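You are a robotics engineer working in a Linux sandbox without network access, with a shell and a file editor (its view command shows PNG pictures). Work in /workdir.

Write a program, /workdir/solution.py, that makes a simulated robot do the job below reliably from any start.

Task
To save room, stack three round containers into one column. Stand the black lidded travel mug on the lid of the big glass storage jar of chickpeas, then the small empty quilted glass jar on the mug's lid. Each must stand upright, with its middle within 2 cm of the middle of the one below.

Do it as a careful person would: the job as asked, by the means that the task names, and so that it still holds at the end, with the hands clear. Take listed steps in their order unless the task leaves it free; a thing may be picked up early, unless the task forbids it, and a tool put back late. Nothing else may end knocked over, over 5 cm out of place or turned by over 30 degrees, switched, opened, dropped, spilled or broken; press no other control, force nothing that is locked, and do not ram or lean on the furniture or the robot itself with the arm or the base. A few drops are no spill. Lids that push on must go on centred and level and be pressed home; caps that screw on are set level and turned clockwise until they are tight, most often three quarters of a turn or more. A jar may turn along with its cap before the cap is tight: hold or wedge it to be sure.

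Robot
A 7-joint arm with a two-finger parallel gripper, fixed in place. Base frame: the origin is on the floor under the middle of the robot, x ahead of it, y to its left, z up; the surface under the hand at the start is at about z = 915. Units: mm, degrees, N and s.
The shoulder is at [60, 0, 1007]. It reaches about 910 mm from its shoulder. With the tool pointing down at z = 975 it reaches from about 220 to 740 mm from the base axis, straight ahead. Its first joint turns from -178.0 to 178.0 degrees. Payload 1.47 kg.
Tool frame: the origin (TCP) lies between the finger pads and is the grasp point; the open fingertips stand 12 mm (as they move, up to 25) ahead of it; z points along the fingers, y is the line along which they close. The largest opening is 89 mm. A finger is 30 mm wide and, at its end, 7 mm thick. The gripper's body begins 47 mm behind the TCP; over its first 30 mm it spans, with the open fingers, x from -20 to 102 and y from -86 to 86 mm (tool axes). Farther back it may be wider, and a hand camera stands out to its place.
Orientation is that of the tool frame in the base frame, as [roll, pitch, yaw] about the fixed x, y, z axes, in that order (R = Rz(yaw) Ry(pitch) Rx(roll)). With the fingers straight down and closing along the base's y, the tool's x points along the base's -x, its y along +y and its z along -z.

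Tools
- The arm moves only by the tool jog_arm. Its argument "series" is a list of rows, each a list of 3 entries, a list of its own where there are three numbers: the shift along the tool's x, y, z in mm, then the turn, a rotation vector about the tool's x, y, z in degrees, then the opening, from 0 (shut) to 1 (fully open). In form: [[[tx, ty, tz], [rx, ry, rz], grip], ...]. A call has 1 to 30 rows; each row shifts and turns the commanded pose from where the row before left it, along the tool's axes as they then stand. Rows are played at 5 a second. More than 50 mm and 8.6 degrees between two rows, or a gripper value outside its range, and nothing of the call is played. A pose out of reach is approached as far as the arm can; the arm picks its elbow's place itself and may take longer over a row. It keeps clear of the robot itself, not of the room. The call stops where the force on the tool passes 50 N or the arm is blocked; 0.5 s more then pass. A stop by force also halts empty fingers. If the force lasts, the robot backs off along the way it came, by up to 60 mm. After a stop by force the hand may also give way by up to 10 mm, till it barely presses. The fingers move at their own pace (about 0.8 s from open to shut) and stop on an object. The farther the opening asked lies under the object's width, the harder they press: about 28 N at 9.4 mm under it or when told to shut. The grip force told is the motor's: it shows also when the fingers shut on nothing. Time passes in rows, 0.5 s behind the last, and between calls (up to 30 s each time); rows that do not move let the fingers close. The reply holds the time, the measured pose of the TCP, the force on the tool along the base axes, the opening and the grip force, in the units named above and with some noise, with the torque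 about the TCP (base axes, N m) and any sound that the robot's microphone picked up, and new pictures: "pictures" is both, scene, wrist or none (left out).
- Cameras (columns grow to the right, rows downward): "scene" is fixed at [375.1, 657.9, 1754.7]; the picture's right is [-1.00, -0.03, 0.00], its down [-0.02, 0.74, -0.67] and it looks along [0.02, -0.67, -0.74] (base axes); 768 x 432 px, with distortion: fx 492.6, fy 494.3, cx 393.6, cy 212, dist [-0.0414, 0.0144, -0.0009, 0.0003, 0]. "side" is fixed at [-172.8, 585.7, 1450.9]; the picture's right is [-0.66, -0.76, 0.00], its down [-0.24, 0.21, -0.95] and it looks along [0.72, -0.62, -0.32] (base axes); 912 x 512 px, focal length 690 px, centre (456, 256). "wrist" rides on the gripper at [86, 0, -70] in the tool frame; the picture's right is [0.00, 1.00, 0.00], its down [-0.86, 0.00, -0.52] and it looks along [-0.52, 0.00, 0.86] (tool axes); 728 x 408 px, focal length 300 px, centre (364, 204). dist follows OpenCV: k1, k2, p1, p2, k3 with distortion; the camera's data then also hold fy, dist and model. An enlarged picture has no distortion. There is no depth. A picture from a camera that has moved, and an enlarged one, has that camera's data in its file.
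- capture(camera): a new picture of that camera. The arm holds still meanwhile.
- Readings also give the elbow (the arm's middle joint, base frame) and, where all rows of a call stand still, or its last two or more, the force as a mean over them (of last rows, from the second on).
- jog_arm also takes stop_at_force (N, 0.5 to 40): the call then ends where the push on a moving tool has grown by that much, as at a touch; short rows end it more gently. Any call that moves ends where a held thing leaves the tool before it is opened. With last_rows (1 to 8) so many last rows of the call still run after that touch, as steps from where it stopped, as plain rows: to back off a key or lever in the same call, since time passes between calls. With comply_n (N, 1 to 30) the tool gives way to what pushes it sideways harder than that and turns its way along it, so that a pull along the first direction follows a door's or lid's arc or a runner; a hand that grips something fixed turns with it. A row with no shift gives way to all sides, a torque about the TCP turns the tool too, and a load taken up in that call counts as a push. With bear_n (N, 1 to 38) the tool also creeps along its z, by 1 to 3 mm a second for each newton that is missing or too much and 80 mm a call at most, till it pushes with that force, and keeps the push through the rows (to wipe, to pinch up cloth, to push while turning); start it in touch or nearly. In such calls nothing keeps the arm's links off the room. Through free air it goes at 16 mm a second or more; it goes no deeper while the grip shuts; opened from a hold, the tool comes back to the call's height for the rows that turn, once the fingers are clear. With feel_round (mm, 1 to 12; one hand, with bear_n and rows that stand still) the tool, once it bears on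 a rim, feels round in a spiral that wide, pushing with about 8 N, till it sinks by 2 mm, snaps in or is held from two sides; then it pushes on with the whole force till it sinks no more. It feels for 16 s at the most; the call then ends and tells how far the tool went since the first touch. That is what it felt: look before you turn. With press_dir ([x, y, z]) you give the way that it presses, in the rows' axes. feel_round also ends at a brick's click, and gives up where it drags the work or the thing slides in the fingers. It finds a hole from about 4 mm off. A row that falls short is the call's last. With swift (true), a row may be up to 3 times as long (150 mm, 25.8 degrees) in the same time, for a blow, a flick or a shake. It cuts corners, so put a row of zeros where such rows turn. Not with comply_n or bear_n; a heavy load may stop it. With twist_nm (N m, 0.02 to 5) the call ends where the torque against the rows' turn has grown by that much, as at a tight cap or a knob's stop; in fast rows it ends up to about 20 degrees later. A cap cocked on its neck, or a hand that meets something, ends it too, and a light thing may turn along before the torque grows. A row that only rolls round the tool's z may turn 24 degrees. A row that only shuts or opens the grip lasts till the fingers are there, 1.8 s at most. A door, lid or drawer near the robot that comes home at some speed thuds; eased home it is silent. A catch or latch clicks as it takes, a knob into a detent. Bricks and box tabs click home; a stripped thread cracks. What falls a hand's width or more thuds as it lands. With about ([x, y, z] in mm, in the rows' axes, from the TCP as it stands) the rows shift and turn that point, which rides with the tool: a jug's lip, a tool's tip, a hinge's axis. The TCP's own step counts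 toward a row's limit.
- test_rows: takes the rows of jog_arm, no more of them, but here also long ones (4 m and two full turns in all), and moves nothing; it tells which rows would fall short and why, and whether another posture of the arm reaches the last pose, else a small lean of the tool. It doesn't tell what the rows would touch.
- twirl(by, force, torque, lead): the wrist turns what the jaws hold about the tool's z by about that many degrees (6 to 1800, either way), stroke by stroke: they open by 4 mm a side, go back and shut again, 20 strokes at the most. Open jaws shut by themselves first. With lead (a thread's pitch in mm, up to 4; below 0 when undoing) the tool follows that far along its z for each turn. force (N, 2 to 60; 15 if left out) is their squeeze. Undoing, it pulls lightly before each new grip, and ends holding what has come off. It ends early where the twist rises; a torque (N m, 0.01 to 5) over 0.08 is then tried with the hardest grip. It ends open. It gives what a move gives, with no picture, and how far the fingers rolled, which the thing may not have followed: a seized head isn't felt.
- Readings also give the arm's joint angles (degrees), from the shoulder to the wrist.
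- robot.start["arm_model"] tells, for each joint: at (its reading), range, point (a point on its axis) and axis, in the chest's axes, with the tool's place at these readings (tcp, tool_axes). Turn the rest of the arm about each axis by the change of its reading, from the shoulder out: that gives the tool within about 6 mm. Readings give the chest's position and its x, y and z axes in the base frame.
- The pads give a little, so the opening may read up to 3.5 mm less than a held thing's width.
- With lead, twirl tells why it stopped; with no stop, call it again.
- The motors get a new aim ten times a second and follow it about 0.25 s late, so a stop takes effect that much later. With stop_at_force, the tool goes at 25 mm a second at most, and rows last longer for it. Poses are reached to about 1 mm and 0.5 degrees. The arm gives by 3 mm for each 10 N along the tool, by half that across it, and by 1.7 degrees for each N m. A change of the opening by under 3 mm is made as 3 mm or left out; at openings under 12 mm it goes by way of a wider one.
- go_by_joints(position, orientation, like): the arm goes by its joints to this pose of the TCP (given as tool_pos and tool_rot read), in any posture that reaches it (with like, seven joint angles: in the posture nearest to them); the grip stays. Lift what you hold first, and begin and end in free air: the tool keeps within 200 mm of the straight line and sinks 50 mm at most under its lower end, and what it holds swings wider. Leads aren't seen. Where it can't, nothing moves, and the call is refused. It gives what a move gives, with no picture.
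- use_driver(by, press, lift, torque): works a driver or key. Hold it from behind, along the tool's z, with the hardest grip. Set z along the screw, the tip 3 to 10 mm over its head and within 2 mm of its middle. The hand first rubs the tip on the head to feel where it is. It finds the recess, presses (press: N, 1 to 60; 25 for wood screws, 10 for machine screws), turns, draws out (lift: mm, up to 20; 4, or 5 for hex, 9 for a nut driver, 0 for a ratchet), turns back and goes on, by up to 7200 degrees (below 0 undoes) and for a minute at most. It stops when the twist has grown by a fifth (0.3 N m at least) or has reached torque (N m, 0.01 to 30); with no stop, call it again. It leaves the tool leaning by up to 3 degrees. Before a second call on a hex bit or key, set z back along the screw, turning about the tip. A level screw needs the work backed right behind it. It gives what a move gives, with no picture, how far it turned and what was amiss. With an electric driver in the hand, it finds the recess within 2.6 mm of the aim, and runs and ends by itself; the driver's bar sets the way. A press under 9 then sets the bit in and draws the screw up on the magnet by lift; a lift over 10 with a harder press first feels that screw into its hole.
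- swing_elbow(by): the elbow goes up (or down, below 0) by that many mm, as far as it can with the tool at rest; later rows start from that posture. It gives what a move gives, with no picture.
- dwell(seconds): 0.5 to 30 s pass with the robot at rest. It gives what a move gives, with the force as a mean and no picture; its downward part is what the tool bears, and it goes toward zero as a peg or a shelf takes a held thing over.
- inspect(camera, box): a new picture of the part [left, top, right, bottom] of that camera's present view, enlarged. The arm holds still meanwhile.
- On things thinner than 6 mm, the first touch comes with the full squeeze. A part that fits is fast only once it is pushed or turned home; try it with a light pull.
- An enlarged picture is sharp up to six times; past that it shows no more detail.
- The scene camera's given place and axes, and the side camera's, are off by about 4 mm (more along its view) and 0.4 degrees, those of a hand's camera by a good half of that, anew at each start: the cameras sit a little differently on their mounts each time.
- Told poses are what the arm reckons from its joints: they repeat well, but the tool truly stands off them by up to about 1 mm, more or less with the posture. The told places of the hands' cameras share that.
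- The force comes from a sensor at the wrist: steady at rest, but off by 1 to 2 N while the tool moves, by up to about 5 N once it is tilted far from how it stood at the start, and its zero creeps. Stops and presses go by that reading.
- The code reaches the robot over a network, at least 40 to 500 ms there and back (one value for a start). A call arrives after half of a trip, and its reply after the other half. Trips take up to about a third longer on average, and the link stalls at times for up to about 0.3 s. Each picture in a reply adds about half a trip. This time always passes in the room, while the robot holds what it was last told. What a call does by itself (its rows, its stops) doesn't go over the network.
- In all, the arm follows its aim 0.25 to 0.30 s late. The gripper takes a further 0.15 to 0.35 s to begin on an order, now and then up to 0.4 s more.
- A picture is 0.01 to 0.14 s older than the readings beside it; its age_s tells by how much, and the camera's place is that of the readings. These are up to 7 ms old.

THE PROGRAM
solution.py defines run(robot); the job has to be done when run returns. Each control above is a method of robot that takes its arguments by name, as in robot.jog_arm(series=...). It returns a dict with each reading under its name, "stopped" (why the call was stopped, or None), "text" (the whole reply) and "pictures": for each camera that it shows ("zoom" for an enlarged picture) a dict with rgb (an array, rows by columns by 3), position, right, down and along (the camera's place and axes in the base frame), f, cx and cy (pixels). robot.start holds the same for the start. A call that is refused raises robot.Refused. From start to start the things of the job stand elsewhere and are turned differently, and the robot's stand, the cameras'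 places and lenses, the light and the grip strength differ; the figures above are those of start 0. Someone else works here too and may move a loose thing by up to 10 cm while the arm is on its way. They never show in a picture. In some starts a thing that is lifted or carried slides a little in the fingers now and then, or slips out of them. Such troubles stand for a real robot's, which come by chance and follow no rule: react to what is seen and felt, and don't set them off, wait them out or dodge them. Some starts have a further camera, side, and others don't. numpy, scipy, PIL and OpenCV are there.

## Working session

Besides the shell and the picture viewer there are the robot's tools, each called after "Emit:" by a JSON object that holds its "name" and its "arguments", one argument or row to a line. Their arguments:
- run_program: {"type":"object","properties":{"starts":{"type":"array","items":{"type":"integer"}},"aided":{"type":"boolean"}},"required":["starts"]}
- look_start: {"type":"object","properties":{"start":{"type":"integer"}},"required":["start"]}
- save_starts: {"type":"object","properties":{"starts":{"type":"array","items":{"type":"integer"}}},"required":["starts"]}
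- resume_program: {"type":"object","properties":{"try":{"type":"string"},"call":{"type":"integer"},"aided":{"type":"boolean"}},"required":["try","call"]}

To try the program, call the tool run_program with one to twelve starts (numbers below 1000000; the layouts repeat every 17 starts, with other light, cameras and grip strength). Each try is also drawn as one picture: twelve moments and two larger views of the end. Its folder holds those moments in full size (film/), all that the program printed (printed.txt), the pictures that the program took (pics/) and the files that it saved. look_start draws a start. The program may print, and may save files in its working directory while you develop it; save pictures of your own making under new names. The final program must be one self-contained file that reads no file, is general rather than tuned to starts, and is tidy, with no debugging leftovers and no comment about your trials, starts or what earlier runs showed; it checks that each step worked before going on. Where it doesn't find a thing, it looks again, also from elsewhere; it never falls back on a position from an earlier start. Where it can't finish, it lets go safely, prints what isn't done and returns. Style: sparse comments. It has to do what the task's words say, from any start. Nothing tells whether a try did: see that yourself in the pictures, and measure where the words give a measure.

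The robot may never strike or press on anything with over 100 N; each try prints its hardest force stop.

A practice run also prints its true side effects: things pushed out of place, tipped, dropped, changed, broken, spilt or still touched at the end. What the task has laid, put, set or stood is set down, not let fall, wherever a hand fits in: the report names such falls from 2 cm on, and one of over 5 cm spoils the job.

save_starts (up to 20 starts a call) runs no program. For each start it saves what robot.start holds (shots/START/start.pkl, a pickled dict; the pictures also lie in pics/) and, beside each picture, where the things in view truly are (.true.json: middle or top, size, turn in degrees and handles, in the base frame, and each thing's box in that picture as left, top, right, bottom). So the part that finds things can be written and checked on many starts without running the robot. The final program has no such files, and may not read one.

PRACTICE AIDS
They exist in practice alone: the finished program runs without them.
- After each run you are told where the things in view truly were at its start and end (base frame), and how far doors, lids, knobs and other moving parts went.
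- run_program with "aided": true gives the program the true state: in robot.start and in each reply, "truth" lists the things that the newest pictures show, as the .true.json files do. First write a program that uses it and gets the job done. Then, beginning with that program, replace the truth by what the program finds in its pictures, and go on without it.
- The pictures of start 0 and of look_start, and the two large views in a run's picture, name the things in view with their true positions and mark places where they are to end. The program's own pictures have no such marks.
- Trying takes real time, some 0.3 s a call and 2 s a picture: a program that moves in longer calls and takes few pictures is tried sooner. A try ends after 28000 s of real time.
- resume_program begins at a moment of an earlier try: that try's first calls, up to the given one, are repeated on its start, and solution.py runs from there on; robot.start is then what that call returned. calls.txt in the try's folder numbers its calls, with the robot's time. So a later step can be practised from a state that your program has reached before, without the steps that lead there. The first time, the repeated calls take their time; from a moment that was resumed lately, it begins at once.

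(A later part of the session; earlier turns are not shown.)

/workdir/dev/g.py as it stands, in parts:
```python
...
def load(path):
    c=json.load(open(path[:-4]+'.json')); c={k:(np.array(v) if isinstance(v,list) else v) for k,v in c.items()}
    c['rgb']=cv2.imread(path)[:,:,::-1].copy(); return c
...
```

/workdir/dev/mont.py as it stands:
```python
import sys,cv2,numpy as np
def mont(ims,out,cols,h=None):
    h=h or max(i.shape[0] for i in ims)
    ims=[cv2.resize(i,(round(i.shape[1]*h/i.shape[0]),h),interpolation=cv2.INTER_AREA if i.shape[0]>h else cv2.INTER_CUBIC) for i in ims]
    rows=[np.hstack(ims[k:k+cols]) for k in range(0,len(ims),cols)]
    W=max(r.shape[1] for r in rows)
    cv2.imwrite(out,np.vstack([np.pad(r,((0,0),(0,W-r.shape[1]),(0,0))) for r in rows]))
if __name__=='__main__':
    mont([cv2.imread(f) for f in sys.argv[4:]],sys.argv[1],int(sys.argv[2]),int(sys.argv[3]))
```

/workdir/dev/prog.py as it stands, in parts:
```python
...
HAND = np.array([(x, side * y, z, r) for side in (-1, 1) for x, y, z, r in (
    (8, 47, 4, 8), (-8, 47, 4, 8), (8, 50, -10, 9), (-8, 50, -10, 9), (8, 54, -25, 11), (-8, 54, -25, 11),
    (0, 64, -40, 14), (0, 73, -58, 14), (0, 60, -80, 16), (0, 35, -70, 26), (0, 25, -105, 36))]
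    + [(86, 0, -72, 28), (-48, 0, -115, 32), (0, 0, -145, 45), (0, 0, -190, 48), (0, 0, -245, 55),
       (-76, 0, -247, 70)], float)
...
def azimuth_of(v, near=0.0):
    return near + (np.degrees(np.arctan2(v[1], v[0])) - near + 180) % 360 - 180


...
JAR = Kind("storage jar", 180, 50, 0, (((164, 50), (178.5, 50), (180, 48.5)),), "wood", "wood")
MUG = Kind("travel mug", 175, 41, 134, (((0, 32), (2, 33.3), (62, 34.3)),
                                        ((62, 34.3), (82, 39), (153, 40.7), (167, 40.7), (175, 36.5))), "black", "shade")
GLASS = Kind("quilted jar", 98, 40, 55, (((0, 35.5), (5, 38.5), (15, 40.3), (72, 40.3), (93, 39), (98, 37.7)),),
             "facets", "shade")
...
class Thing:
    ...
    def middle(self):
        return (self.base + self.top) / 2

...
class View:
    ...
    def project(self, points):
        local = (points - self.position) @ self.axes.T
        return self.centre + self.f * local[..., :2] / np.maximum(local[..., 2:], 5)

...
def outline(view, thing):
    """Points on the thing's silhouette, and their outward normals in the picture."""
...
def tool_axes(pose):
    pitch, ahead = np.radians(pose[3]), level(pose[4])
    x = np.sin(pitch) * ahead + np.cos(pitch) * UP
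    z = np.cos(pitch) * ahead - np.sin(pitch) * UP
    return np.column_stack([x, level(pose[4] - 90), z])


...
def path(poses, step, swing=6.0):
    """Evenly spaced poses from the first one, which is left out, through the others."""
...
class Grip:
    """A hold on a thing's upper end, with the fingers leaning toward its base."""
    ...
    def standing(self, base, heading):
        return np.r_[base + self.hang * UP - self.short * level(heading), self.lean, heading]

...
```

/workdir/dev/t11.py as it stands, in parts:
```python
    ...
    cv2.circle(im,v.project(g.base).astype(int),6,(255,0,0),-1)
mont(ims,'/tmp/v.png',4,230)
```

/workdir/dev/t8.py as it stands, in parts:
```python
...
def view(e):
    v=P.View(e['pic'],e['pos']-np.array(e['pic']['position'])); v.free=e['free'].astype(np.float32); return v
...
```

Emit:
{"name": "run_program", "arguments": {
  "starts": [3,16,25,30,47,62,64,66,76,115],
  "aided": true
}}

```text
start 3: the program ran to its end; ended at 74 s after 36 calls; force stops 0; side effects: quilted jar tipped; quilted jar was dropped, not set down; picture: runs/023_start3/film.png
truly, at the start (base frame, mm): travel mug middle [559.0, 124.0, 991.0], turned -19.0 degrees; glass storage jar middle [528.0, -43.0, 997.0], turned -8.0 degrees; quilted glass jar middle [472.0, -397.0, 964.0], turned -117.0 degrees; lid middle [528.0, -43.0, 1082.0], turned -8.0 degrees; lid middle [559.0, 124.0, 1075.0], turned -19.0 degrees
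truly, at the end (base frame, mm): travel mug middle [559.0, 124.0, 991.0], turned -19.0 degrees; glass storage jar middle [528.0, -43.0, 997.0], turned -8.0 degrees; quilted glass jar middle [531.0, -500.0, 955.0], turned -150.0 degrees; lid middle [528.0, -43.0, 1082.0], turned -8.0 degrees; side plate middle [775.0, -515.0, 925.0], turned -90.0 degrees
truly, parts that move: kettle switch turns from 0 (shut) to 14 (open) degrees: 0 at the start, 0 to 0 on the way, 0 at the end
R 22.8 4 0:s27t1 2:OUT109(114,-32)t89

start 16: the program ran to its end; ended at 329 s after 181 calls; force stops 0; side effects: none; picture: runs/023_start16/film.png
truly, at the start (base frame, mm): travel mug middle [500.0, 307.0, 991.0], turned 109.0 degrees; glass storage jar middle [431.0, -40.0, 997.0], turned -159.0 degrees; quilted glass jar middle [431.0, -316.0, 964.0], turned 63.0 degrees; lid middle [500.0, 307.0, 1075.0], turned 109.0 degrees; lid middle [431.0, -40.0, 1082.0], turned -159.0 degrees
truly, at the end (base frame, mm): travel mug middle [500.0, 307.0, 991.0], turned 109.0 degrees; glass storage jar middle [431.0, -40.0, 997.0], turned -159.0 degrees; quilted glass jar middle [404.0, -284.0, 964.0], turned 62.0 degrees; lid middle [431.0, -40.0, 1082.0], turned -159.0 degrees; dinner plate middle [715.0, -255.0, 927.0], turned -90.0 degrees; side plate middle [675.0, -515.0, 925.0], turned -90.0 degrees
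truly, parts that move: kettle switch turns from 0 (shut) to 14 (open) degrees: 0 at the start, 0 to 0 on the way, 0 at the end
R 27.6 18 1:s5t1 2:s38t10 4:s3t0 5:s7t2 8:OUT85(0,-4)t0 10:s5t1 11:s4t1 14:s37t4 15:OUT80(-0,5)t0

start 25: the program ran to its end; ended at 40 s after 25 calls; force stops 0; side effects: quilted jar is still touched; picture: runs/023_start25/film.png
truly, at the start (base frame, mm): travel mug middle [474.0, 105.0, 991.0], turned 2.0 degrees; glass storage jar middle [481.0, -10.0, 997.0], turned -6.0 degrees; quilted glass jar middle [590.0, -217.0, 964.0], turned 167.0 degrees; lid middle [481.0, -10.0, 1082.0], turned -6.0 degrees; lid middle [474.0, 105.0, 1075.0], turned 2.0 degrees
truly, at the end (base frame, mm): travel mug middle [474.0, 105.0, 991.0], turned 2.0 degrees; glass storage jar middle [478.0, -11.0, 997.0], turned -10.0 degrees; quilted glass jar middle [569.0, -138.0, 1092.0], turned 161.0 degrees; lid middle [479.0, -8.0, 1082.0], turned -8.0 degrees; lid middle [474.0, 105.0, 1075.0], turned 2.0 degrees; dinner plate middle [815.0, -205.0, 927.0], turned -90.0 degrees; side plate middle [775.0, -465.0, 925.0], turned -90.0 degrees
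truly, parts that move: kettle switch turns from 0 (shut) to 14 (open) degrees: 0 at the start, 0 to 0 on the way, 0 at the end
R 27.3 2 POP

start 30: the program ran to its end; ended at 280 s after 161 calls; force stops 0; side effects: quilted jar tipped; picture: runs/023_start30/film.png
truly, at the start (base frame, mm): travel mug middle [424.0, 248.0, 991.0], turned 24.0 degrees; glass storage jar middle [651.0, -41.0, 997.0], turned 12.0 degrees; quilted glass jar middle [413.0, -51.0, 964.0], turned 151.0 degrees; lid middle [424.0, 248.0, 1075.0], turned 24.0 degrees; lid middle [651.0, -41.0, 1082.0], turned 12.0 degrees
truly, at the end (base frame, mm): travel mug middle [424.0, 248.0, 991.0], turned 24.0 degrees; glass storage jar middle [651.0, -41.0, 997.0], turned 12.0 degrees; quilted glass jar middle [490.0, 81.0, 955.0], turned 157.0 degrees; lid middle [651.0, -41.0, 1082.0], turned 12.0 degrees; lid middle [424.0, 248.0, 1075.0], turned 24.0 degrees
R 25.7 17 2:s27t3 3:s12t3 4:s3t0 5:OUT88(3,4)t0 6:s4t1 9:s5t1 12:s28t2 15:OUT111(113,47)t89

start 47: the program ran to its end; ended at 30 s after 17 calls; force stops 0; side effects: quilted jar tipped; picture: runs/023_start47/film.png
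truly, at the start (base frame, mm): travel mug middle [424.0, 248.0, 991.0], turned 24.0 degrees; glass storage jar middle [651.0, -41.0, 997.0], turned 12.0 degrees; quilted glass jar middle [413.0, -51.0, 964.0], turned 151.0 degrees; lid middle [651.0, -41.0, 1082.0], turned 12.0 degrees; lid middle [424.0, 248.0, 1075.0], turned 24.0 degrees
truly, at the end (base frame, mm): travel mug middle [424.0, 248.0, 991.0], turned 24.0 degrees; glass storage jar middle [651.0, -41.0, 997.0], turned 12.0 degrees; quilted glass jar middle [519.0, -58.0, 955.0], turned 87.0 degrees; lid middle [651.0, -41.0, 1082.0], turned 12.0 degrees; lid middle [424.0, 248.0, 1075.0], turned 24.0 degrees
R 27.3 2 0:OUT100(74,-76)t89

start 62: the program ran to its end; ended at 55 s after 28 calls; force stops 0; side effects: quilted jar tipped; quilted jar was dropped, not set down; picture: runs/023_start62/film.png
truly, at the start (base frame, mm): travel mug middle [378.0, 351.0, 991.0], turned -128.0 degrees; glass storage jar middle [474.0, 53.0, 997.0], turned 100.0 degrees; quilted glass jar middle [499.0, -293.0, 964.0], turned 14.0 degrees; lid middle [474.0, 53.0, 1082.0], turned 100.0 degrees; lid middle [378.0, 351.0, 1075.0], turned -128.0 degrees
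truly, at the end (base frame, mm): travel mug middle [378.0, 351.0, 991.0], turned -128.0 degrees; glass storage jar middle [474.0, 53.0, 997.0], turned 100.0 degrees; quilted glass jar middle [504.0, -382.0, 955.0], turned -6.0 degrees; lid middle [474.0, 53.0, 1082.0], turned 100.0 degrees
truly, parts that move: kettle switch turns from 0 (shut) to 14 (open) degrees: 0 at the start, 0 to 0 on the way, 0 at the end; kettle lid turns from 0 (shut) to 82 (open) degrees: -0 at the start, -0 to -0 on the way, -0 at the end
R 28.1 3 0:s4t1 1:OUT259(79,-138)t89

start 64: the program ran to its end; ended at 331 s after 181 calls; force stops 0; side effects: none; picture: runs/023_start64/film.png
truly, at the start (base frame, mm): travel mug middle [424.0, 248.0, 991.0], turned 24.0 degrees; glass storage jar middle [651.0, -41.0, 997.0], turned 12.0 degrees; quilted glass jar middle [413.0, -51.0, 964.0], turned 151.0 degrees; lid middle [651.0, -41.0, 1082.0], turned 12.0 degrees; lid middle [424.0, 248.0, 1075.0], turned 24.0 degrees
truly, at the end (base frame, mm): travel mug middle [424.0, 248.0, 991.0], turned 24.0 degrees; glass storage jar middle [651.0, -41.0, 997.0], turned 12.0 degrees; quilted glass jar middle [485.0, 8.0, 964.0], turned 145.0 degrees; lid middle [651.0, -41.0, 1082.0], turned 12.0 degrees; lid middle [424.0, 248.0, 1075.0], turned 24.0 degrees; bottle brush middle [670.0, 250.0, 947.0], turned -87.0 degrees; dinner plate middle [765.0, -255.0, 927.0], turned -90.0 degrees
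R 27.6 18 3:s3t1 4:OUT81(30,4)t0 5:s26t5 8:OUT76(25,-2)t0 10:s29t3 14:s2t0 15:s6t2 16:s21t1

start 66: the program ran to its end; ended at 93 s after 53 calls; force stops 0; side effects: quilted jar tipped; quilted jar was dropped, not set down; picture: runs/023_start66/film.png
truly, at the start (base frame, mm): travel mug middle [499.0, 372.0, 991.0], turned -7.0 degrees; glass storage jar middle [435.0, 37.0, 997.0], turned -160.0 degrees; quilted glass jar middle [413.0, -117.0, 964.0], turned -26.0 degrees; lid middle [435.0, 37.0, 1082.0], turned -160.0 degrees; lid middle [499.0, 372.0, 1075.0], turned -7.0 degrees
truly, at the end (base frame, mm): travel mug middle [499.0, 372.0, 991.0], turned -7.0 degrees; glass storage jar middle [435.0, 37.0, 997.0], turned -160.0 degrees; quilted glass jar middle [496.0, -196.0, 955.0], turned 36.0 degrees; lid middle [435.0, 37.0, 1082.0], turned -160.0 degrees
R 21.9 6 0:OUT74(5,2)t0 1:s5t2 3:s3t1 4:OUT130(29,-110)t89

start 76: the program ran to its end; ended at 82 s after 47 calls; force stops 0; side effects: quilted jar tipped; picture: runs/023_start76/film.png
truly, at the start (base frame, mm): travel mug middle [474.0, 105.0, 991.0], turned 2.0 degrees; glass storage jar middle [481.0, -10.0, 997.0], turned -6.0 degrees; quilted glass jar middle [590.0, -217.0, 964.0], turned 167.0 degrees; lid middle [481.0, -10.0, 1082.0], turned -6.0 degrees; lid middle [474.0, 105.0, 1075.0], turned 2.0 degrees
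truly, at the end (base frame, mm): travel mug middle [474.0, 105.0, 991.0], turned 2.0 degrees; glass storage jar middle [481.0, -10.0, 997.0], turned -6.0 degrees; quilted glass jar middle [547.0, -314.0, 955.0], turned 150.0 degrees; lid middle [481.0, -10.0, 1082.0], turned -6.0 degrees; lid middle [474.0, 105.0, 1075.0], turned 2.0 degrees; dinner plate middle [815.0, -205.0, 927.0], turned -90.0 degrees; side plate middle [775.0, -465.0, 925.0], turned -90.0 degrees; kettle switch middle [878.0, -394.0, 953.0], turned to 0.0 degrees (shut 0.0, open 14.0)
truly, parts that move: kettle switch turns from 0 (shut) to 14 (open) degrees: 0 at the start, 0 to 0 on the way, 0 at the end; kettle lid turns from 0 (shut) to 82 (open) degrees: -0 at the start, -0 to -0 on the way, -0 at the end
R 23.8 5 3:OUT111(-5,-107)t89

start 115: the program ran to its end; ended at 146 s after 73 calls; force stops 0; side effects: quilted jar tipped; picture: runs/023_start115/film.png
truly, at the start (base frame, mm): travel mug middle [424.0, 248.0, 991.0], turned 24.0 degrees; glass storage jar middle [651.0, -41.0, 997.0], turned 12.0 degrees; quilted glass jar middle [413.0, -51.0, 964.0], turned 151.0 degrees; lid middle [424.0, 248.0, 1075.0], turned 24.0 degrees; lid middle [651.0, -41.0, 1082.0], turned 12.0 degrees
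truly, at the end (base frame, mm): travel mug middle [424.0, 248.0, 991.0], turned 24.0 degrees; glass storage jar middle [651.0, -41.0, 997.0], turned 12.0 degrees; quilted glass jar middle [381.0, 65.0, 954.0], turned -158.0 degrees; lid middle [651.0, -41.0, 1082.0], turned 12.0 degrees; lid middle [424.0, 248.0, 1075.0], turned 24.0 degrees
R 27.7 8 1:OUT84(1,11)t0 4:s4t0 6:OUT109(48,100)t90
```

```bash
cd /workdir; cat > solution.py <<'E'
import sys
sys.path.insert(0,'/workdir/dev')
import slips
def run(robot): slips.run(robot,squeeze=4.5,cycles=12)
E
```

```text
(no output)
```

Emit:
{"name": "run_program", "arguments": {
  "starts": [3,30,47,62,66,76,115],
  "aided": true
}}

```text
start 3: the program ran to its end; ended at 37 s after 17 calls; force stops 0; side effects: quilted jar broken; picture: runs/024_start3/film.png
truly, at the start (base frame, mm): travel mug middle [559.0, 124.0, 991.0], turned -19.0 degrees; glass storage jar middle [528.0, -43.0, 997.0], turned -8.0 degrees; quilted glass jar middle [472.0, -397.0, 964.0], turned -117.0 degrees; lid middle [528.0, -43.0, 1082.0], turned -8.0 degrees; lid middle [559.0, 124.0, 1075.0], turned -19.0 degrees
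truly, at the end (base frame, mm): travel mug middle [559.0, 124.0, 991.0], turned -19.0 degrees; glass storage jar middle [528.0, -43.0, 997.0], turned -8.0 degrees; quilted glass jar middle [8113.0, 1266.0, -59999.0], turned -48.0 degrees; side plate middle [776.0, -515.0, 925.0], turned -89.0 degrees; lid middle [528.0, -43.0, 1082.0], turned -8.0 degrees; dinner plate middle [815.0, -255.0, 927.0], turned -90.0 degrees; kettle switch middle [878.0, -444.0, 953.0], turned to 0.0 degrees (shut 0.0, open 14.0)
truly, parts that move: kettle switch turns from 0 (shut) to 14 (open) degrees: 0 at the start, 0 to 0 on the way, 0 at the end; kettle lid turns from 0 (shut) to 82 (open) degrees: -0 at the start, -0 to -0 on the way, -0 at the end
R 9.2 2 0:OUT105(-48,-365)t84

start 30: the program ran to its end; ended at 78 s after 43 calls; force stops 0; side effects: quilted jar tipped; picture: runs/024_start30/film.png
truly, at the start (base frame, mm): travel mug middle [424.0, 248.0, 991.0], turned 24.0 degrees; glass storage jar middle [651.0, -41.0, 997.0], turned 12.0 degrees; quilted glass jar middle [413.0, -51.0, 964.0], turned 151.0 degrees; lid middle [424.0, 248.0, 1075.0], turned 24.0 degrees; lid middle [651.0, -41.0, 1082.0], turned 12.0 degrees
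truly, at the end (base frame, mm): travel mug middle [424.0, 248.0, 991.0], turned 24.0 degrees; glass storage jar middle [651.0, -41.0, 997.0], turned 12.0 degrees; quilted glass jar middle [521.0, -133.0, 955.0], turned -134.0 degrees; lid middle [651.0, -41.0, 1082.0], turned 12.0 degrees; lid middle [424.0, 248.0, 1075.0], turned 24.0 degrees
R 12.8 5 2:OUT67(1,-1)t0 3:OUT130(22,-130)t89

start 47: the program ran to its end; ended at 206 s after 123 calls; force stops 0; side effects: none; picture: runs/024_start47/film.png
truly, at the start (base frame, mm): travel mug middle [424.0, 248.0, 991.0], turned 24.0 degrees; glass storage jar middle [651.0, -41.0, 997.0], turned 12.0 degrees; quilted glass jar middle [413.0, -51.0, 964.0], turned 151.0 degrees; lid middle [651.0, -41.0, 1082.0], turned 12.0 degrees; lid middle [424.0, 248.0, 1075.0], turned 24.0 degrees
truly, at the end (base frame, mm): travel mug middle [424.0, 248.0, 991.0], turned 24.0 degrees; glass storage jar middle [651.0, -41.0, 997.0], turned 12.0 degrees; quilted glass jar middle [422.0, -24.0, 964.0], turned 145.0 degrees; lid middle [651.0, -41.0, 1082.0], turned 12.0 degrees; lid middle [424.0, 248.0, 1075.0], turned 24.0 degrees; dinner plate middle [765.0, -255.0, 927.0], turned -90.0 degrees; bottle brush middle [670.0, 250.0, 947.0], turned -87.0 degrees
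R 12.0 12 7:s31t2 8:s4t1 9:OUT69(13,3)t0 10:OUT87(-3,7)t0 11:s4t0

start 62: the program ran to its end; ended at 32 s after 16 calls; force stops 0; side effects: quilted jar tipped; picture: runs/024_start62/film.png
truly, at the start (base frame, mm): travel mug middle [378.0, 351.0, 991.0], turned -128.0 degrees; glass storage jar middle [474.0, 53.0, 997.0], turned 100.0 degrees; quilted glass jar middle [499.0, -293.0, 964.0], turned 14.0 degrees; lid middle [474.0, 53.0, 1082.0], turned 100.0 degrees; lid middle [378.0, 351.0, 1075.0], turned -128.0 degrees
truly, at the end (base frame, mm): travel mug middle [378.0, 351.0, 991.0], turned -128.0 degrees; glass storage jar middle [474.0, 53.0, 997.0], turned 100.0 degrees; quilted glass jar middle [421.0, -288.0, 955.0], turned -56.0 degrees; lid middle [474.0, 53.0, 1082.0], turned 100.0 degrees; dinner plate middle [715.0, -255.0, 927.0], turned -90.0 degrees; side plate middle [675.0, -515.0, 925.0], turned -90.0 degrees; kettle switch middle [778.0, -444.0, 953.0], turned to 0.0 degrees (shut 0.0, open 14.0)
truly, parts that move: kettle switch turns from 0 (shut) to 14 (open) degrees: 0 at the start, 0 to 0 on the way, 0 at the end; kettle lid turns from 0 (shut) to 82 (open) degrees: -0 at the start, -0 to -0 on the way, -0 at the end
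R 13.8 2 0:OUT111(-30,-86)t89

start 66: the program ran to its end; ended at 200 s after 121 calls; force stops 0; side effects: quilted jar tipped; picture: runs/024_start66/film.png
truly, at the start (base frame, mm): travel mug middle [499.0, 372.0, 991.0], turned -7.0 degrees; glass storage jar middle [435.0, 37.0, 997.0], turned -160.0 degrees; quilted glass jar middle [413.0, -117.0, 964.0], turned -26.0 degrees; lid middle [435.0, 37.0, 1082.0], turned -160.0 degrees; lid middle [499.0, 372.0, 1075.0], turned -7.0 degrees
truly, at the end (base frame, mm): travel mug middle [499.0, 372.0, 991.0], turned -7.0 degrees; glass storage jar middle [435.0, 37.0, 997.0], turned -160.0 degrees; quilted glass jar middle [525.0, 13.0, 955.0], turned -30.0 degrees; lid middle [435.0, 37.0, 1082.0], turned -160.0 degrees; dinner plate middle [765.0, -255.0, 927.0], turned -90.0 degrees
R 9.2 12 0:OUT78(25,5)t0 3:s7t2 4:s24t2 6:s6t2 7:s16t5 8:s31t4 10:s5t1 11:OUT104(97,62)t89

start 76: the program ran to its end; ended at 221 s after 122 calls; force stops 0; side effects: none; picture: runs/024_start76/film.png
truly, at the start (base frame, mm): travel mug middle [474.0, 105.0, 991.0], turned 2.0 degrees; glass storage jar middle [481.0, -10.0, 997.0], turned -6.0 degrees; quilted glass jar middle [590.0, -217.0, 964.0], turned 167.0 degrees; lid middle [481.0, -10.0, 1082.0], turned -6.0 degrees; lid middle [474.0, 105.0, 1075.0], turned 2.0 degrees
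truly, at the end (base frame, mm): travel mug middle [474.0, 105.0, 991.0], turned 2.0 degrees; glass storage jar middle [481.0, -10.0, 997.0], turned -6.0 degrees; quilted glass jar middle [649.0, -325.0, 964.0], turned 158.0 degrees; side plate middle [775.0, -465.0, 925.0], turned -90.0 degrees; dinner plate middle [815.0, -205.0, 927.0], turned -90.0 degrees; kettle switch middle [878.0, -394.0, 953.0], turned to 0.0 degrees (shut 0.0, open 14.0); lid middle [481.0, -10.0, 1082.0], turned -6.0 degrees; kettle middle [973.0, -422.0, 1029.0], turned -120.0 degrees; kettle lid middle [988.0, -398.0, 1130.0], turned to -0.0 degrees (shut 0.0, open 82.0); kettle base middle [989.0, -395.0, 926.0], turned -120.0 degrees; blue dish cloth middle [766.0, -686.0, 919.0], its own corners [[784.0, -689.0, 917.0], [685.0, -755.0, 919.0], [830.0, -743.0, 916.0], [823.0, -598.0, 918.0]], 73% lying open; lid middle [474.0, 105.0, 1075.0], turned 2.0 degrees
truly, parts that move: kettle switch turns from 0 (shut) to 14 (open) degrees: 0 at the start, 0 to 0 on the way, 0 at the end; kettle lid turns from 0 (shut) to 82 (open) degrees: -0 at the start, -0 to -0 on the way, -0 at the end
R 9.6 12 1:OUT71(-1,-4)t0 2:OUT127(46,-17)t0 3:s23t0 9:s28t0 11:s7t2

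start 115: the program ran to its end; ended at 52 s after 26 calls; force stops 0; side effects: quilted jar tipped; quilted jar was dropped, not set down; picture: runs/024_start115/film.png
truly, at the start (base frame, mm): travel mug middle [424.0, 248.0, 991.0], turned 24.0 degrees; glass storage jar middle [651.0, -41.0, 997.0], turned 12.0 degrees; quilted glass jar middle [413.0, -51.0, 964.0], turned 151.0 degrees; lid middle [424.0, 248.0, 1075.0], turned 24.0 degrees; lid middle [651.0, -41.0, 1082.0], turned 12.0 degrees
truly, at the end (base frame, mm): travel mug middle [424.0, 248.0, 991.0], turned 24.0 degrees; glass storage jar middle [651.0, -41.0, 997.0], turned 12.0 degrees; quilted glass jar middle [262.0, 228.0, 40.0], turned 157.0 degrees; lid middle [651.0, -41.0, 1082.0], turned 12.0 degrees; lid middle [424.0, 248.0, 1075.0], turned 24.0 degrees
R 14.2 3 1:OUT107(76,304)t89
```

```bash
cd /workdir; cat > solution.py <<'E'
import sys
sys.path.insert(0,'/workdir/dev')
import slips
def run(robot): slips.run(robot,lean=20,short=4,cycles=14)
E
cd dev; python3 -c "
from prog import *
for l in 10,15,20,25,30,50:
  for s in 0,4,6:
    g=Grip(GLASS,l,s); p=g.standing(np.array([500,0,915.]),0); z=(p[:3]+HAND[:,:3]@tool_axes(p).T)[:,2]-HAND[:,3]-915
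    print(l,s,round(g.hang),z.min().round(),HAND[z.argmin()])
"
```

```text
10 0 72 -30.0 [ -76.    0. -247.   70.]
10 4 55 -47.0 [ -76.    0. -247.   70.]
10 6 55 -47.0 [ -76.    0. -247.   70.]
15 0 76 -3.0 [ -76.    0. -247.   70.]
15 4 61 -18.0 [ -76.    0. -247.   70.]
15 6 55 -24.0 [ -76.    0. -247.   70.]
20 0 79 22.0 [ -76.    0. -247.   70.]
20 4 68 11.0 [ -76.    0. -247.   70.]
20 6 62 5.0 [ -76.    0. -247.   70.]
25 0 79 45.0 [ -76.    0. -247.   70.]
25 4 71 36.0 [ -76.    0. -247.   70.]
25 6 67 32.0 [ -76.    0. -247.   70.]
30 0 79 62.0 [ -8. -47.   4.   8.]
30 4 72 55.0 [ -8. -47.   4.   8.]
30 6 69 52.0 [ -8. -47.   4.   8.]
50 0 75 59.0 [ -8. -47.   4.   8.]
50 4 71 55.0 [ -8. -47.   4.   8.]
50 6 70 54.0 [ -8. -47.   4.   8.]
```

Emit:
{"name": "run_program", "arguments": {
  "starts": [3,16,30,47,62,66,76,115],
  "aided": true
}}

```text
start 3: the program ran to its end; ended at 190 s after 89 calls; force stops 0; side effects: quilted jar tipped; quilted jar was dropped, not set down; picture: runs/025_start3/film.png
truly, at the start (base frame, mm): travel mug middle [559.0, 124.0, 991.0], turned -19.0 degrees; glass storage jar middle [528.0, -43.0, 997.0], turned -8.0 degrees; quilted glass jar middle [472.0, -397.0, 964.0], turned -117.0 degrees; lid middle [528.0, -43.0, 1082.0], turned -8.0 degrees; lid middle [559.0, 124.0, 1075.0], turned -19.0 degrees
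truly, at the end (base frame, mm): travel mug middle [559.0, 124.0, 991.0], turned -19.0 degrees; glass storage jar middle [528.0, -43.0, 997.0], turned -8.0 degrees; quilted glass jar middle [477.0, -527.0, 955.0], turned 167.0 degrees; lid middle [528.0, -43.0, 1082.0], turned -8.0 degrees; side plate middle [775.0, -515.0, 925.0], turned -90.0 degrees; dinner plate middle [815.0, -255.0, 927.0], turned -90.0 degrees
truly, parts that move: kettle switch turns from 0 (shut) to 14 (open) degrees: 0 at the start, 0 to 0 on the way, 0 at the end
R 22.6 10 1:s38t1 2:s38t5 3:OUT102(9,0)t0 5:OUT70(14,0)t0 7:s3t2 8:OUT130(-6,-124)t89

start 16: the program ran to its end; ended at 275 s after 146 calls; force stops 0; side effects: none; picture: runs/025_start16/film.png
truly, at the start (base frame, mm): travel mug middle [500.0, 307.0, 991.0], turned 109.0 degrees; glass storage jar middle [431.0, -40.0, 997.0], turned -159.0 degrees; quilted glass jar middle [431.0, -316.0, 964.0], turned 63.0 degrees; lid middle [500.0, 307.0, 1075.0], turned 109.0 degrees; lid middle [431.0, -40.0, 1082.0], turned -159.0 degrees
truly, at the end (base frame, mm): travel mug middle [500.0, 307.0, 991.0], turned 109.0 degrees; glass storage jar middle [431.0, -40.0, 997.0], turned -159.0 degrees; quilted glass jar middle [437.0, -320.0, 964.0], turned 51.0 degrees; lid middle [431.0, -40.0, 1082.0], turned -159.0 degrees; dinner plate middle [715.0, -255.0, 927.0], turned -90.0 degrees; side plate middle [675.0, -515.0, 925.0], turned -90.0 degrees; kettle switch middle [778.0, -444.0, 953.0], turned to 0.0 degrees (shut 0.0, open 14.0)
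truly, parts that move: kettle switch turns from 0 (shut) to 14 (open) degrees: 0 at the start, 0 to 0 on the way, 0 at the end
R 27.7 14 2:s26t1 4:s24t0 11:s25t0

start 30: the program ran to its end; ended at 190 s after 103 calls; force stops 0; side effects: quilted jar tipped; picture: runs/025_start30/film.png
truly, at the start (base frame, mm): travel mug middle [424.0, 248.0, 991.0], turned 24.0 degrees; glass storage jar middle [651.0, -41.0, 997.0], turned 12.0 degrees; quilted glass jar middle [413.0, -51.0, 964.0], turned 151.0 degrees; lid middle [424.0, 248.0, 1075.0], turned 24.0 degrees; lid middle [651.0, -41.0, 1082.0], turned 12.0 degrees
truly, at the end (base frame, mm): travel mug middle [424.0, 248.0, 991.0], turned 24.0 degrees; glass storage jar middle [651.0, -41.0, 997.0], turned 12.0 degrees; quilted glass jar middle [422.0, 128.0, 955.0], turned -163.0 degrees; lid middle [651.0, -41.0, 1082.0], turned 12.0 degrees; lid middle [424.0, 248.0, 1075.0], turned 24.0 degrees; bottle brush middle [670.0, 250.0, 947.0], turned -87.0 degrees
R 26.0 11 5:s10t3 6:s4t1 7:OUT74(14,-1)t0 9:OUT108(71,87)t89

start 47: the program ran to its end; ended at 66 s after 37 calls; force stops 0; side effects: quilted jar broken; bit~0/6 is still touched; quilted jar was dropped, not set down; picture: runs/025_start47/film.png
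truly, at the start (base frame, mm): travel mug middle [424.0, 248.0, 991.0], turned 24.0 degrees; glass storage jar middle [651.0, -41.0, 997.0], turned 12.0 degrees; quilted glass jar middle [413.0, -51.0, 964.0], turned 151.0 degrees; lid middle [651.0, -41.0, 1082.0], turned 12.0 degrees; lid middle [424.0, 248.0, 1075.0], turned 24.0 degrees
truly, at the end (base frame, mm): travel mug middle [424.0, 248.0, 991.0], turned 24.0 degrees; glass storage jar middle [651.0, -41.0, 997.0], turned 12.0 degrees; quilted glass jar middle [8093.0, 1304.0, -59952.0], turned 163.0 degrees; lid middle [651.0, -41.0, 1082.0], turned 12.0 degrees; lid middle [424.0, 248.0, 1075.0], turned 24.0 degrees
R 27.7 4 2:OUT122(5345,-5682)t11

start 62: the program ran to its end; ended at 236 s after 122 calls; force stops 0; side effects: quilted jar tipped; quilted jar was dropped, not set down; picture: runs/025_start62/film.png
truly, at the start (base frame, mm): travel mug middle [378.0, 351.0, 991.0], turned -128.0 degrees; glass storage jar middle [474.0, 53.0, 997.0], turned 100.0 degrees; quilted glass jar middle [499.0, -293.0, 964.0], turned 14.0 degrees; lid middle [474.0, 53.0, 1082.0], turned 100.0 degrees; lid middle [378.0, 351.0, 1075.0], turned -128.0 degrees
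truly, at the end (base frame, mm): travel mug middle [378.0, 351.0, 991.0], turned -128.0 degrees; glass storage jar middle [474.0, 53.0, 997.0], turned 100.0 degrees; quilted glass jar middle [390.0, -273.0, 955.0], turned 47.0 degrees; side plate middle [675.0, -515.0, 925.0], turned -90.0 degrees; dinner plate middle [715.0, -255.0, 927.0], turned -90.0 degrees; lid middle [474.0, 53.0, 1082.0], turned 100.0 degrees; kettle switch middle [778.0, -444.0, 953.0], turned to 0.0 degrees (shut 0.0, open 14.0)
truly, parts that move: kettle switch turns from 0 (shut) to 14 (open) degrees: 0 at the start, 0 to 0 on the way, 0 at the end; kettle lid turns from 0 (shut) to 82 (open) degrees: -0 at the start, -0 to -0 on the way, -0 at the end
R 27.4 13 0:OUT77(-2,-5)t0 1:s6t2 3:s5t1 4:s42t6 5:s4t1 7:s6t2 8:s7t2 9:s8t3 10:s6t2 11:OUT131(-75,81)t89

start 66: the program ran to its end; ended at 240 s after 143 calls; force stops 0; side effects: none; picture: runs/025_start66/film.png
truly, at the start (base frame, mm): travel mug middle [499.0, 372.0, 991.0], turned -7.0 degrees; glass storage jar middle [435.0, 37.0, 997.0], turned -160.0 degrees; quilted glass jar middle [413.0, -117.0, 964.0], turned -26.0 degrees; lid middle [435.0, 37.0, 1082.0], turned -160.0 degrees; lid middle [499.0, 372.0, 1075.0], turned -7.0 degrees
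truly, at the end (base frame, mm): travel mug middle [499.0, 372.0, 991.0], turned -7.0 degrees; glass storage jar middle [435.0, 37.0, 997.0], turned -160.0 degrees; quilted glass jar middle [486.0, -133.0, 964.0], turned -35.0 degrees; lid middle [435.0, 37.0, 1082.0], turned -160.0 degrees; dinner plate middle [765.0, -255.0, 927.0], turned -90.0 degrees
R 21.6 14 0:s23t0 3:s5t1 4:OUT76(27,3)t0 7:s25t1 10:s25t3 12:s6t2 13:s5t1

start 76: the program ran to its end; ended at 142 s after 76 calls; force stops 0; side effects: quilted jar tipped; quilted jar was dropped, not set down; picture: runs/025_start76/film.png
truly, at the start (base frame, mm): travel mug middle [474.0, 105.0, 991.0], turned 2.0 degrees; glass storage jar middle [481.0, -10.0, 997.0], turned -6.0 degrees; quilted glass jar middle [590.0, -217.0, 964.0], turned 167.0 degrees; lid middle [481.0, -10.0, 1082.0], turned -6.0 degrees; lid middle [474.0, 105.0, 1075.0], turned 2.0 degrees
truly, at the end (base frame, mm): travel mug middle [474.0, 105.0, 991.0], turned 2.0 degrees; glass storage jar middle [481.0, -10.0, 997.0], turned -6.0 degrees; quilted glass jar middle [520.0, -111.0, 954.0], turned -33.0 degrees; lid middle [481.0, -10.0, 1082.0], turned -6.0 degrees; lid middle [474.0, 105.0, 1075.0], turned 2.0 degrees
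truly, parts that move: kettle switch turns from 0 (shut) to 14 (open) degrees: 0 at the start, 0 to 0 on the way, 0 at the end; kettle lid turns from 0 (shut) to 82 (open) degrees: -0 at the start, -0 to -0 on the way, -0 at the end
R 24.0 8 2:s6t2 3:s5t2 4:OUT78(21,3)t0 6:OUT261(-51,184)t89

start 115: the program ran to its end; ended at 53 s after 25 calls; force stops 0; side effects: quilted jar tipped; quilted jar was dropped, not set down; picture: runs/025_start115/film.png
truly, at the start (base frame, mm): travel mug middle [424.0, 248.0, 991.0], turned 24.0 degrees; glass storage jar middle [651.0, -41.0, 997.0], turned 12.0 degrees; quilted glass jar middle [413.0, -51.0, 964.0], turned 151.0 degrees; lid middle [424.0, 248.0, 1075.0], turned 24.0 degrees; lid middle [651.0, -41.0, 1082.0], turned 12.0 degrees
truly, at the end (base frame, mm): travel mug middle [424.0, 248.0, 991.0], turned 24.0 degrees; glass storage jar middle [651.0, -41.0, 997.0], turned 12.0 degrees; quilted glass jar middle [370.0, -83.0, 40.0], turned -80.0 degrees; lid middle [651.0, -41.0, 1082.0], turned 12.0 degrees; lid middle [424.0, 248.0, 1075.0], turned 24.0 degrees; dinner plate middle [765.0, -255.0, 927.0], turned -90.0 degrees
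R 27.7 3 0:s32t0 1:OUT131(-1,65)t89
```

```bash
cd /workdir; ls runs/015_start3 runs/016_start3; for r in 015_start3 016_start3; do grep -v "^$" runs/$r/solution.py 2>/dev/null | tail -3; done; python3 - <<'E'
import pickle,glob,numpy as np
from scipy.spatial.transform import Rotation as R
np.set_printoptions(precision=0,suppress=True)
def st(r):
    A=R.from_euler('xyz',r['tool_rot'],degrees=True).as_matrix(); T=r['truth']
    m=[x for x in T if x['name']=='travel mug']; l=[x for x in T if x['name']=='lid' and x['size'][0]<90]
    f=lambda x: x and f"{(np.array(x[0]['centre'])-r['tool_pos'])@A}t{x[0]['tilt']}"
    return f"z{r['tool_pos'][2]:.0f} w{r['width']} F{r['force'][2]} {f(m)} {f(l)} {r.get('heard') or ''}"
for f in sorted(glob.glob('runs/01[56]_*/out.pkl')):
    L=[r for t,r in pickle.load(open(f,'rb')) if 'tool_pos' in r]
    for k,r in enumerate(L):
        if 'pop' in r.get('heard',''): print(f[5:17],k,st(L[k-1])[:50],'=>',' | '.join(st(x) for x in L[k:k+2]))
E
```

```text
runs/015_start3:
calls.txt
film
film.png
out.pkl
pics
printed.txt
solution.py

runs/016_start3:
calls.txt
film
film.png
out.pkl
pics
printed.txt
solution.py
sys.path.insert(0,'/workdir/dev')
import slips,prog
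def run(robot): slips.run(robot,0,3,kind=prog.MUG,cycles=7)
sys.path.insert(0,'/workdir/dev')
import slips,prog
def run(robot): slips.run(robot,0,1,kind=prog.MUG,cycles=16)
015_start25/ 11 z1049 w79.3 F0.2 [-57.  -1.   3.]t0 [26. -1.  3.]t => z1180 w67.1 F-0.6 [-225.   -9.  119.]t86 [22. -1.  2.]t0 pop | z1179 w67.1 F-0.6 [-225.   -9.  119.]t86 [21. -1.  2.]t0 
016_start16/ 19 z1054 w88.8 F-1.1 [-62.   6.  -3.]t1 [22.  5. -3.] => z1054 w88.8 F0.1 [-63.   9.  41.]t0 [23.  9. 41.]t0 pop | z1051 w88.8 F0.1 [-60.   1.  71.]t0 [26.  1. 71.]t0 
016_start30/ 26 z1055 w88.9 F-1.5 [-63.   6.  -4.]t1 [21.  5. -4.] => z1055 w88.9 F-0.6 [-63.  13.  31.]t1 [21. 11. 32.]t2 pop | z1051 w88.9 F-0.2 [-60.   2.  70.]t0 [24.  2. 69.]t0 snap
016_start30/ 30 z1051 w79.1 F-0.1 [-59.  -0.   2.]t0 [24. -0.  1.] => z1181 w78.8 F-3.1 [-62.  -0.   2.]t0 [22. -0.  1.]t0 pop | z1055 w78.8 F-3.1 [-62.   0.   2.]t0 [22.  0.  1.]t0 
016_start62/ 23 z1050 w77.2 F0.3 [-58.  -1.   1.]t0 [25. -1.  1.]t => z1180 w77.2 F-2.6 [-62.  -0.   1.]t0 [22. -0.  1.]t0 pop | z1056 w77.2 F-2.4 [-62.  -1.   1.]t0 [22. -1.  1.]t0 
016_start64/ 55 z1055 w88.8 F-0.5 [-63.   6.  -4.]t1 [21.  5. -3.] => z1054 w88.8 F0.5 [-64.   6.  31.]t9 [21.  6. 18.]t8 pop | z1051 w88.8 F0.7 [-82.  -5.  31.]t27 [-5.  4. -7.]t27 
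016_start66/ 33 z1056 w88.9 F-1.4 [-64.   6.  -2.]t1 [21.  4. -2.] => z1056 w88.9 F0.5 [-65.   8.  49.]t0 [21.  8. 48.]t0 pop | z1050 w88.9 F0.3 [-59.  -0.  70.]t0 [27. -0. 69.]t0 
016_start76/ 66 z1050 w77.2 F0.1 [-58.   0.   1.]t0 [25.  0.  1.]t => z1180 w77.2 F-2.3 [-62.   0.   0.]t0 [22.  0.  0.]t0 pop | z1056 w77.2 F-2.4 [-62.  -0.   1.]t0 [22. -0.  1.]t0 
```

```bash
cd /workdir/dev; cat replay.py; cat > t12.py <<'E'
import sys,pickle,numpy as np,cv2,prog
from prog import *
from mont import mont
np.set_printoptions(precision=1,suppress=True,linewidth=200)
class R:
    class Refused(Exception): pass
    def __init__(s,log): s.log=log; s.k=0; s.start=log[0][1]
    def __getattr__(s,n):
        def f(**kw):
            s.k+=1
            if s.k>=len(s.log): raise SystemExit
            return s.log[s.k][1]
        return f
d=sys.argv[1]; a,b=map(int,sys.argv[2:4])
r=R(pickle.load(open(d+'/out.pkl','rb'))); ims=[]
N={JAR:'glass storage jar',MUG:'travel mug',GLASS:'quilted glass jar'}
def tell(tag,view,t,kind):
    if not a<=r.k<=b: return
    T=[x for x in r.log[r.k][1].get('truth',[]) if x['name']==N[kind]]
    print(r.k,tag,kind.name,None if t is None else (t.middle[:2]-T[0]['centre'][:2] if T else t.middle,'up' if t.upright else round(azimuth_of(t.axis)),round(float(t.score),2)))
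    im=view.rgb.clip(0,255).astype(np.uint8)[...,::-1].copy(); cv2.putText(im,f'{r.k} {tag}',(5,15),0,.5,(0,0,255),1)
    if t:
        for u in view.project(outline(view,t)[0]): cv2.circle(im,u.astype(int),1,(0,0,255))
        cv2.circle(im,view.project(t.base).astype(int),4,(255,0,0),-1)
    if tag in sys.argv[4:]: ims.append(im)
S,F=prog.search,prog.refit; depth=[0]
def search(view,kind,*a,**k):
    depth[0]+=1; t=S(view,kind,*a,**k); depth[0]-=1; tell('search',view,t,kind); return t
def refit(view,thing,*a):
    t=F(view,thing,*a)
    if not depth[0]: tell('refit',view,t,t.kind)
    return t
prog.search,prog.refit=search,refit
try: prog.run(r)
except SystemExit: pass
if ims: mont(ims[:9],'/tmp/v.png',3,300)
E
python3 t12.py ../runs/021_start64 47 119 refit
```

```text
"""Replays a logged try through prog (must be the same decisions) and lists the vision results."""
import sys,pickle,numpy as np,importlib.util,io,contextlib
np.set_printoptions(precision=1,suppress=True,linewidth=200)
NM={'travel mug':('travel mug',76.5),'quilted jar':('quilted glass jar',49),'storage jar':('glass storage jar',82)}
class End(Exception): pass
class Fake:
    class Refused(Exception): pass
    def __init__(s,log): s.log=log; s.k=0; s.start=log[0][1]; s.truth={t['name']:t for t in s.start.get('truth',[])}; s.pic=None
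    def __getattr__(s,n):
        def call(**kw):
            s.k+=1
            if s.k>=len(s.log): raise End
            r=s.log[s.k][1]
            if n=='go_by_joints' and 'tool_pos' not in r: s.k-=1; raise s.Refused
            for t in r.get('truth',[]): s.truth[t['name']]=t
            if 'wrist' in r.get('pictures',{}): s.pic=r['pictures']['wrist']
            return r
        return call
def record(d,src='/workdir/dev/prog.py'):
    spec=importlib.util.spec_from_file_location('P',src); P=importlib.util.module_from_spec(spec); sys.modules['P']=P; spec.loader.exec_module(P)
    f=Fake(pickle.load(open(d+'/out.pkl','rb'))); out=[]; depth=[0]
    def wrap(name):
        g=getattr(P,name)
        def h(view,*a,**k):
            depth[0]+=1; r=g(view,*a,**k); depth[0]-=1
            if depth[0]==0:
                kind=a[0] if name=='search' else a[0].kind; t=f.truth[NM[kind.name][0]]
                T=lambda x: x and (x.base,x.axis,x.score)
                out.append(dict(run=d.split('/')[-1],k=f.k,tag=f.log[f.k][0],fn=name,kind=kind.name,pic=f.pic,pos=view.position,free=view.free>0,arg=a[1:] if name=='search' else T(a[0]),res=T(r),truth=t))
            return r
        setattr(P,name,h)
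    wrap('search'); wrap('refit')
    try:
        with contextlib.redirect_stdout(io.StringIO()): P.run(f)
    except End: pass
    return out
def err(e,res):
    b,a,sc=res; return (b+a*NM[e['kind']][1]-e['truth']['centre'])
if __name__=='__main__':
    for d in sys.argv[1:]:
        out=record(d); pickle.dump(out,open(d+'/vis.pkl','wb'))
The travel mug stands on the storage jar, 1 mm off its middle.
The quilted jar: the arm was stopped on its way.
47 search travel mug (array([0. , 1.6]), 'up', 0.51)
48 search quilted jar None
50 search quilted jar (array([ 1.2, -0.2]), -108, 0.4)
52 search quilted jar None
54 search quilted jar (array([ 1.1, -3. ]), -106, 0.46)
56 search quilted jar None
58 search quilted jar None
60 search quilted jar None
62 search quilted jar (array([ 0.2, -3.8]), -106, 0.53)
65 refit quilted jar (array([ 0.8, -1.2]), -106, 0.37)
65 refit quilted jar (array([ 0.5, -2.1]), 74, 0.34)
74 refit quilted jar (array([-0.1, -0.1]), -108, 0.27)
The quilted jar: it is no longer where it was seen.
80 search travel mug (array([ 1.2, -2.6]), 'up', 0.52)
81 search quilted jar None
83 search quilted jar (array([ 1.6, -0.6]), -106, 0.53)
86 refit quilted jar (array([ 1. , -1.4]), -106, 0.38)
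86 refit quilted jar (array([ 1., -2.]), 74, 0.34)
95 refit quilted jar (array([-0.2,  0. ]), -108, 0.27)
The quilted jar: it is no longer where it was seen.
101 search travel mug (array([ 1.4, -2.4]), 'up', 0.54)
102 search quilted jar None
104 search quilted jar (array([ 1.3, -1. ]), -106, 0.51)
107 refit quilted jar (array([ 1. , -1.3]), -106, 0.38)
107 refit quilted jar (array([ 0.8, -1.9]), 74, 0.34)
116 refit quilted jar (array([-0.1, -0.1]), -108, 0.27)
118 refit quilted jar (array([0.5, 0.1]), -108, 0.28)
The quilted jar: the arm was stopped on its way.
Not done: the quilted jar is not on the travel mug (the quilted jar was not found).
```

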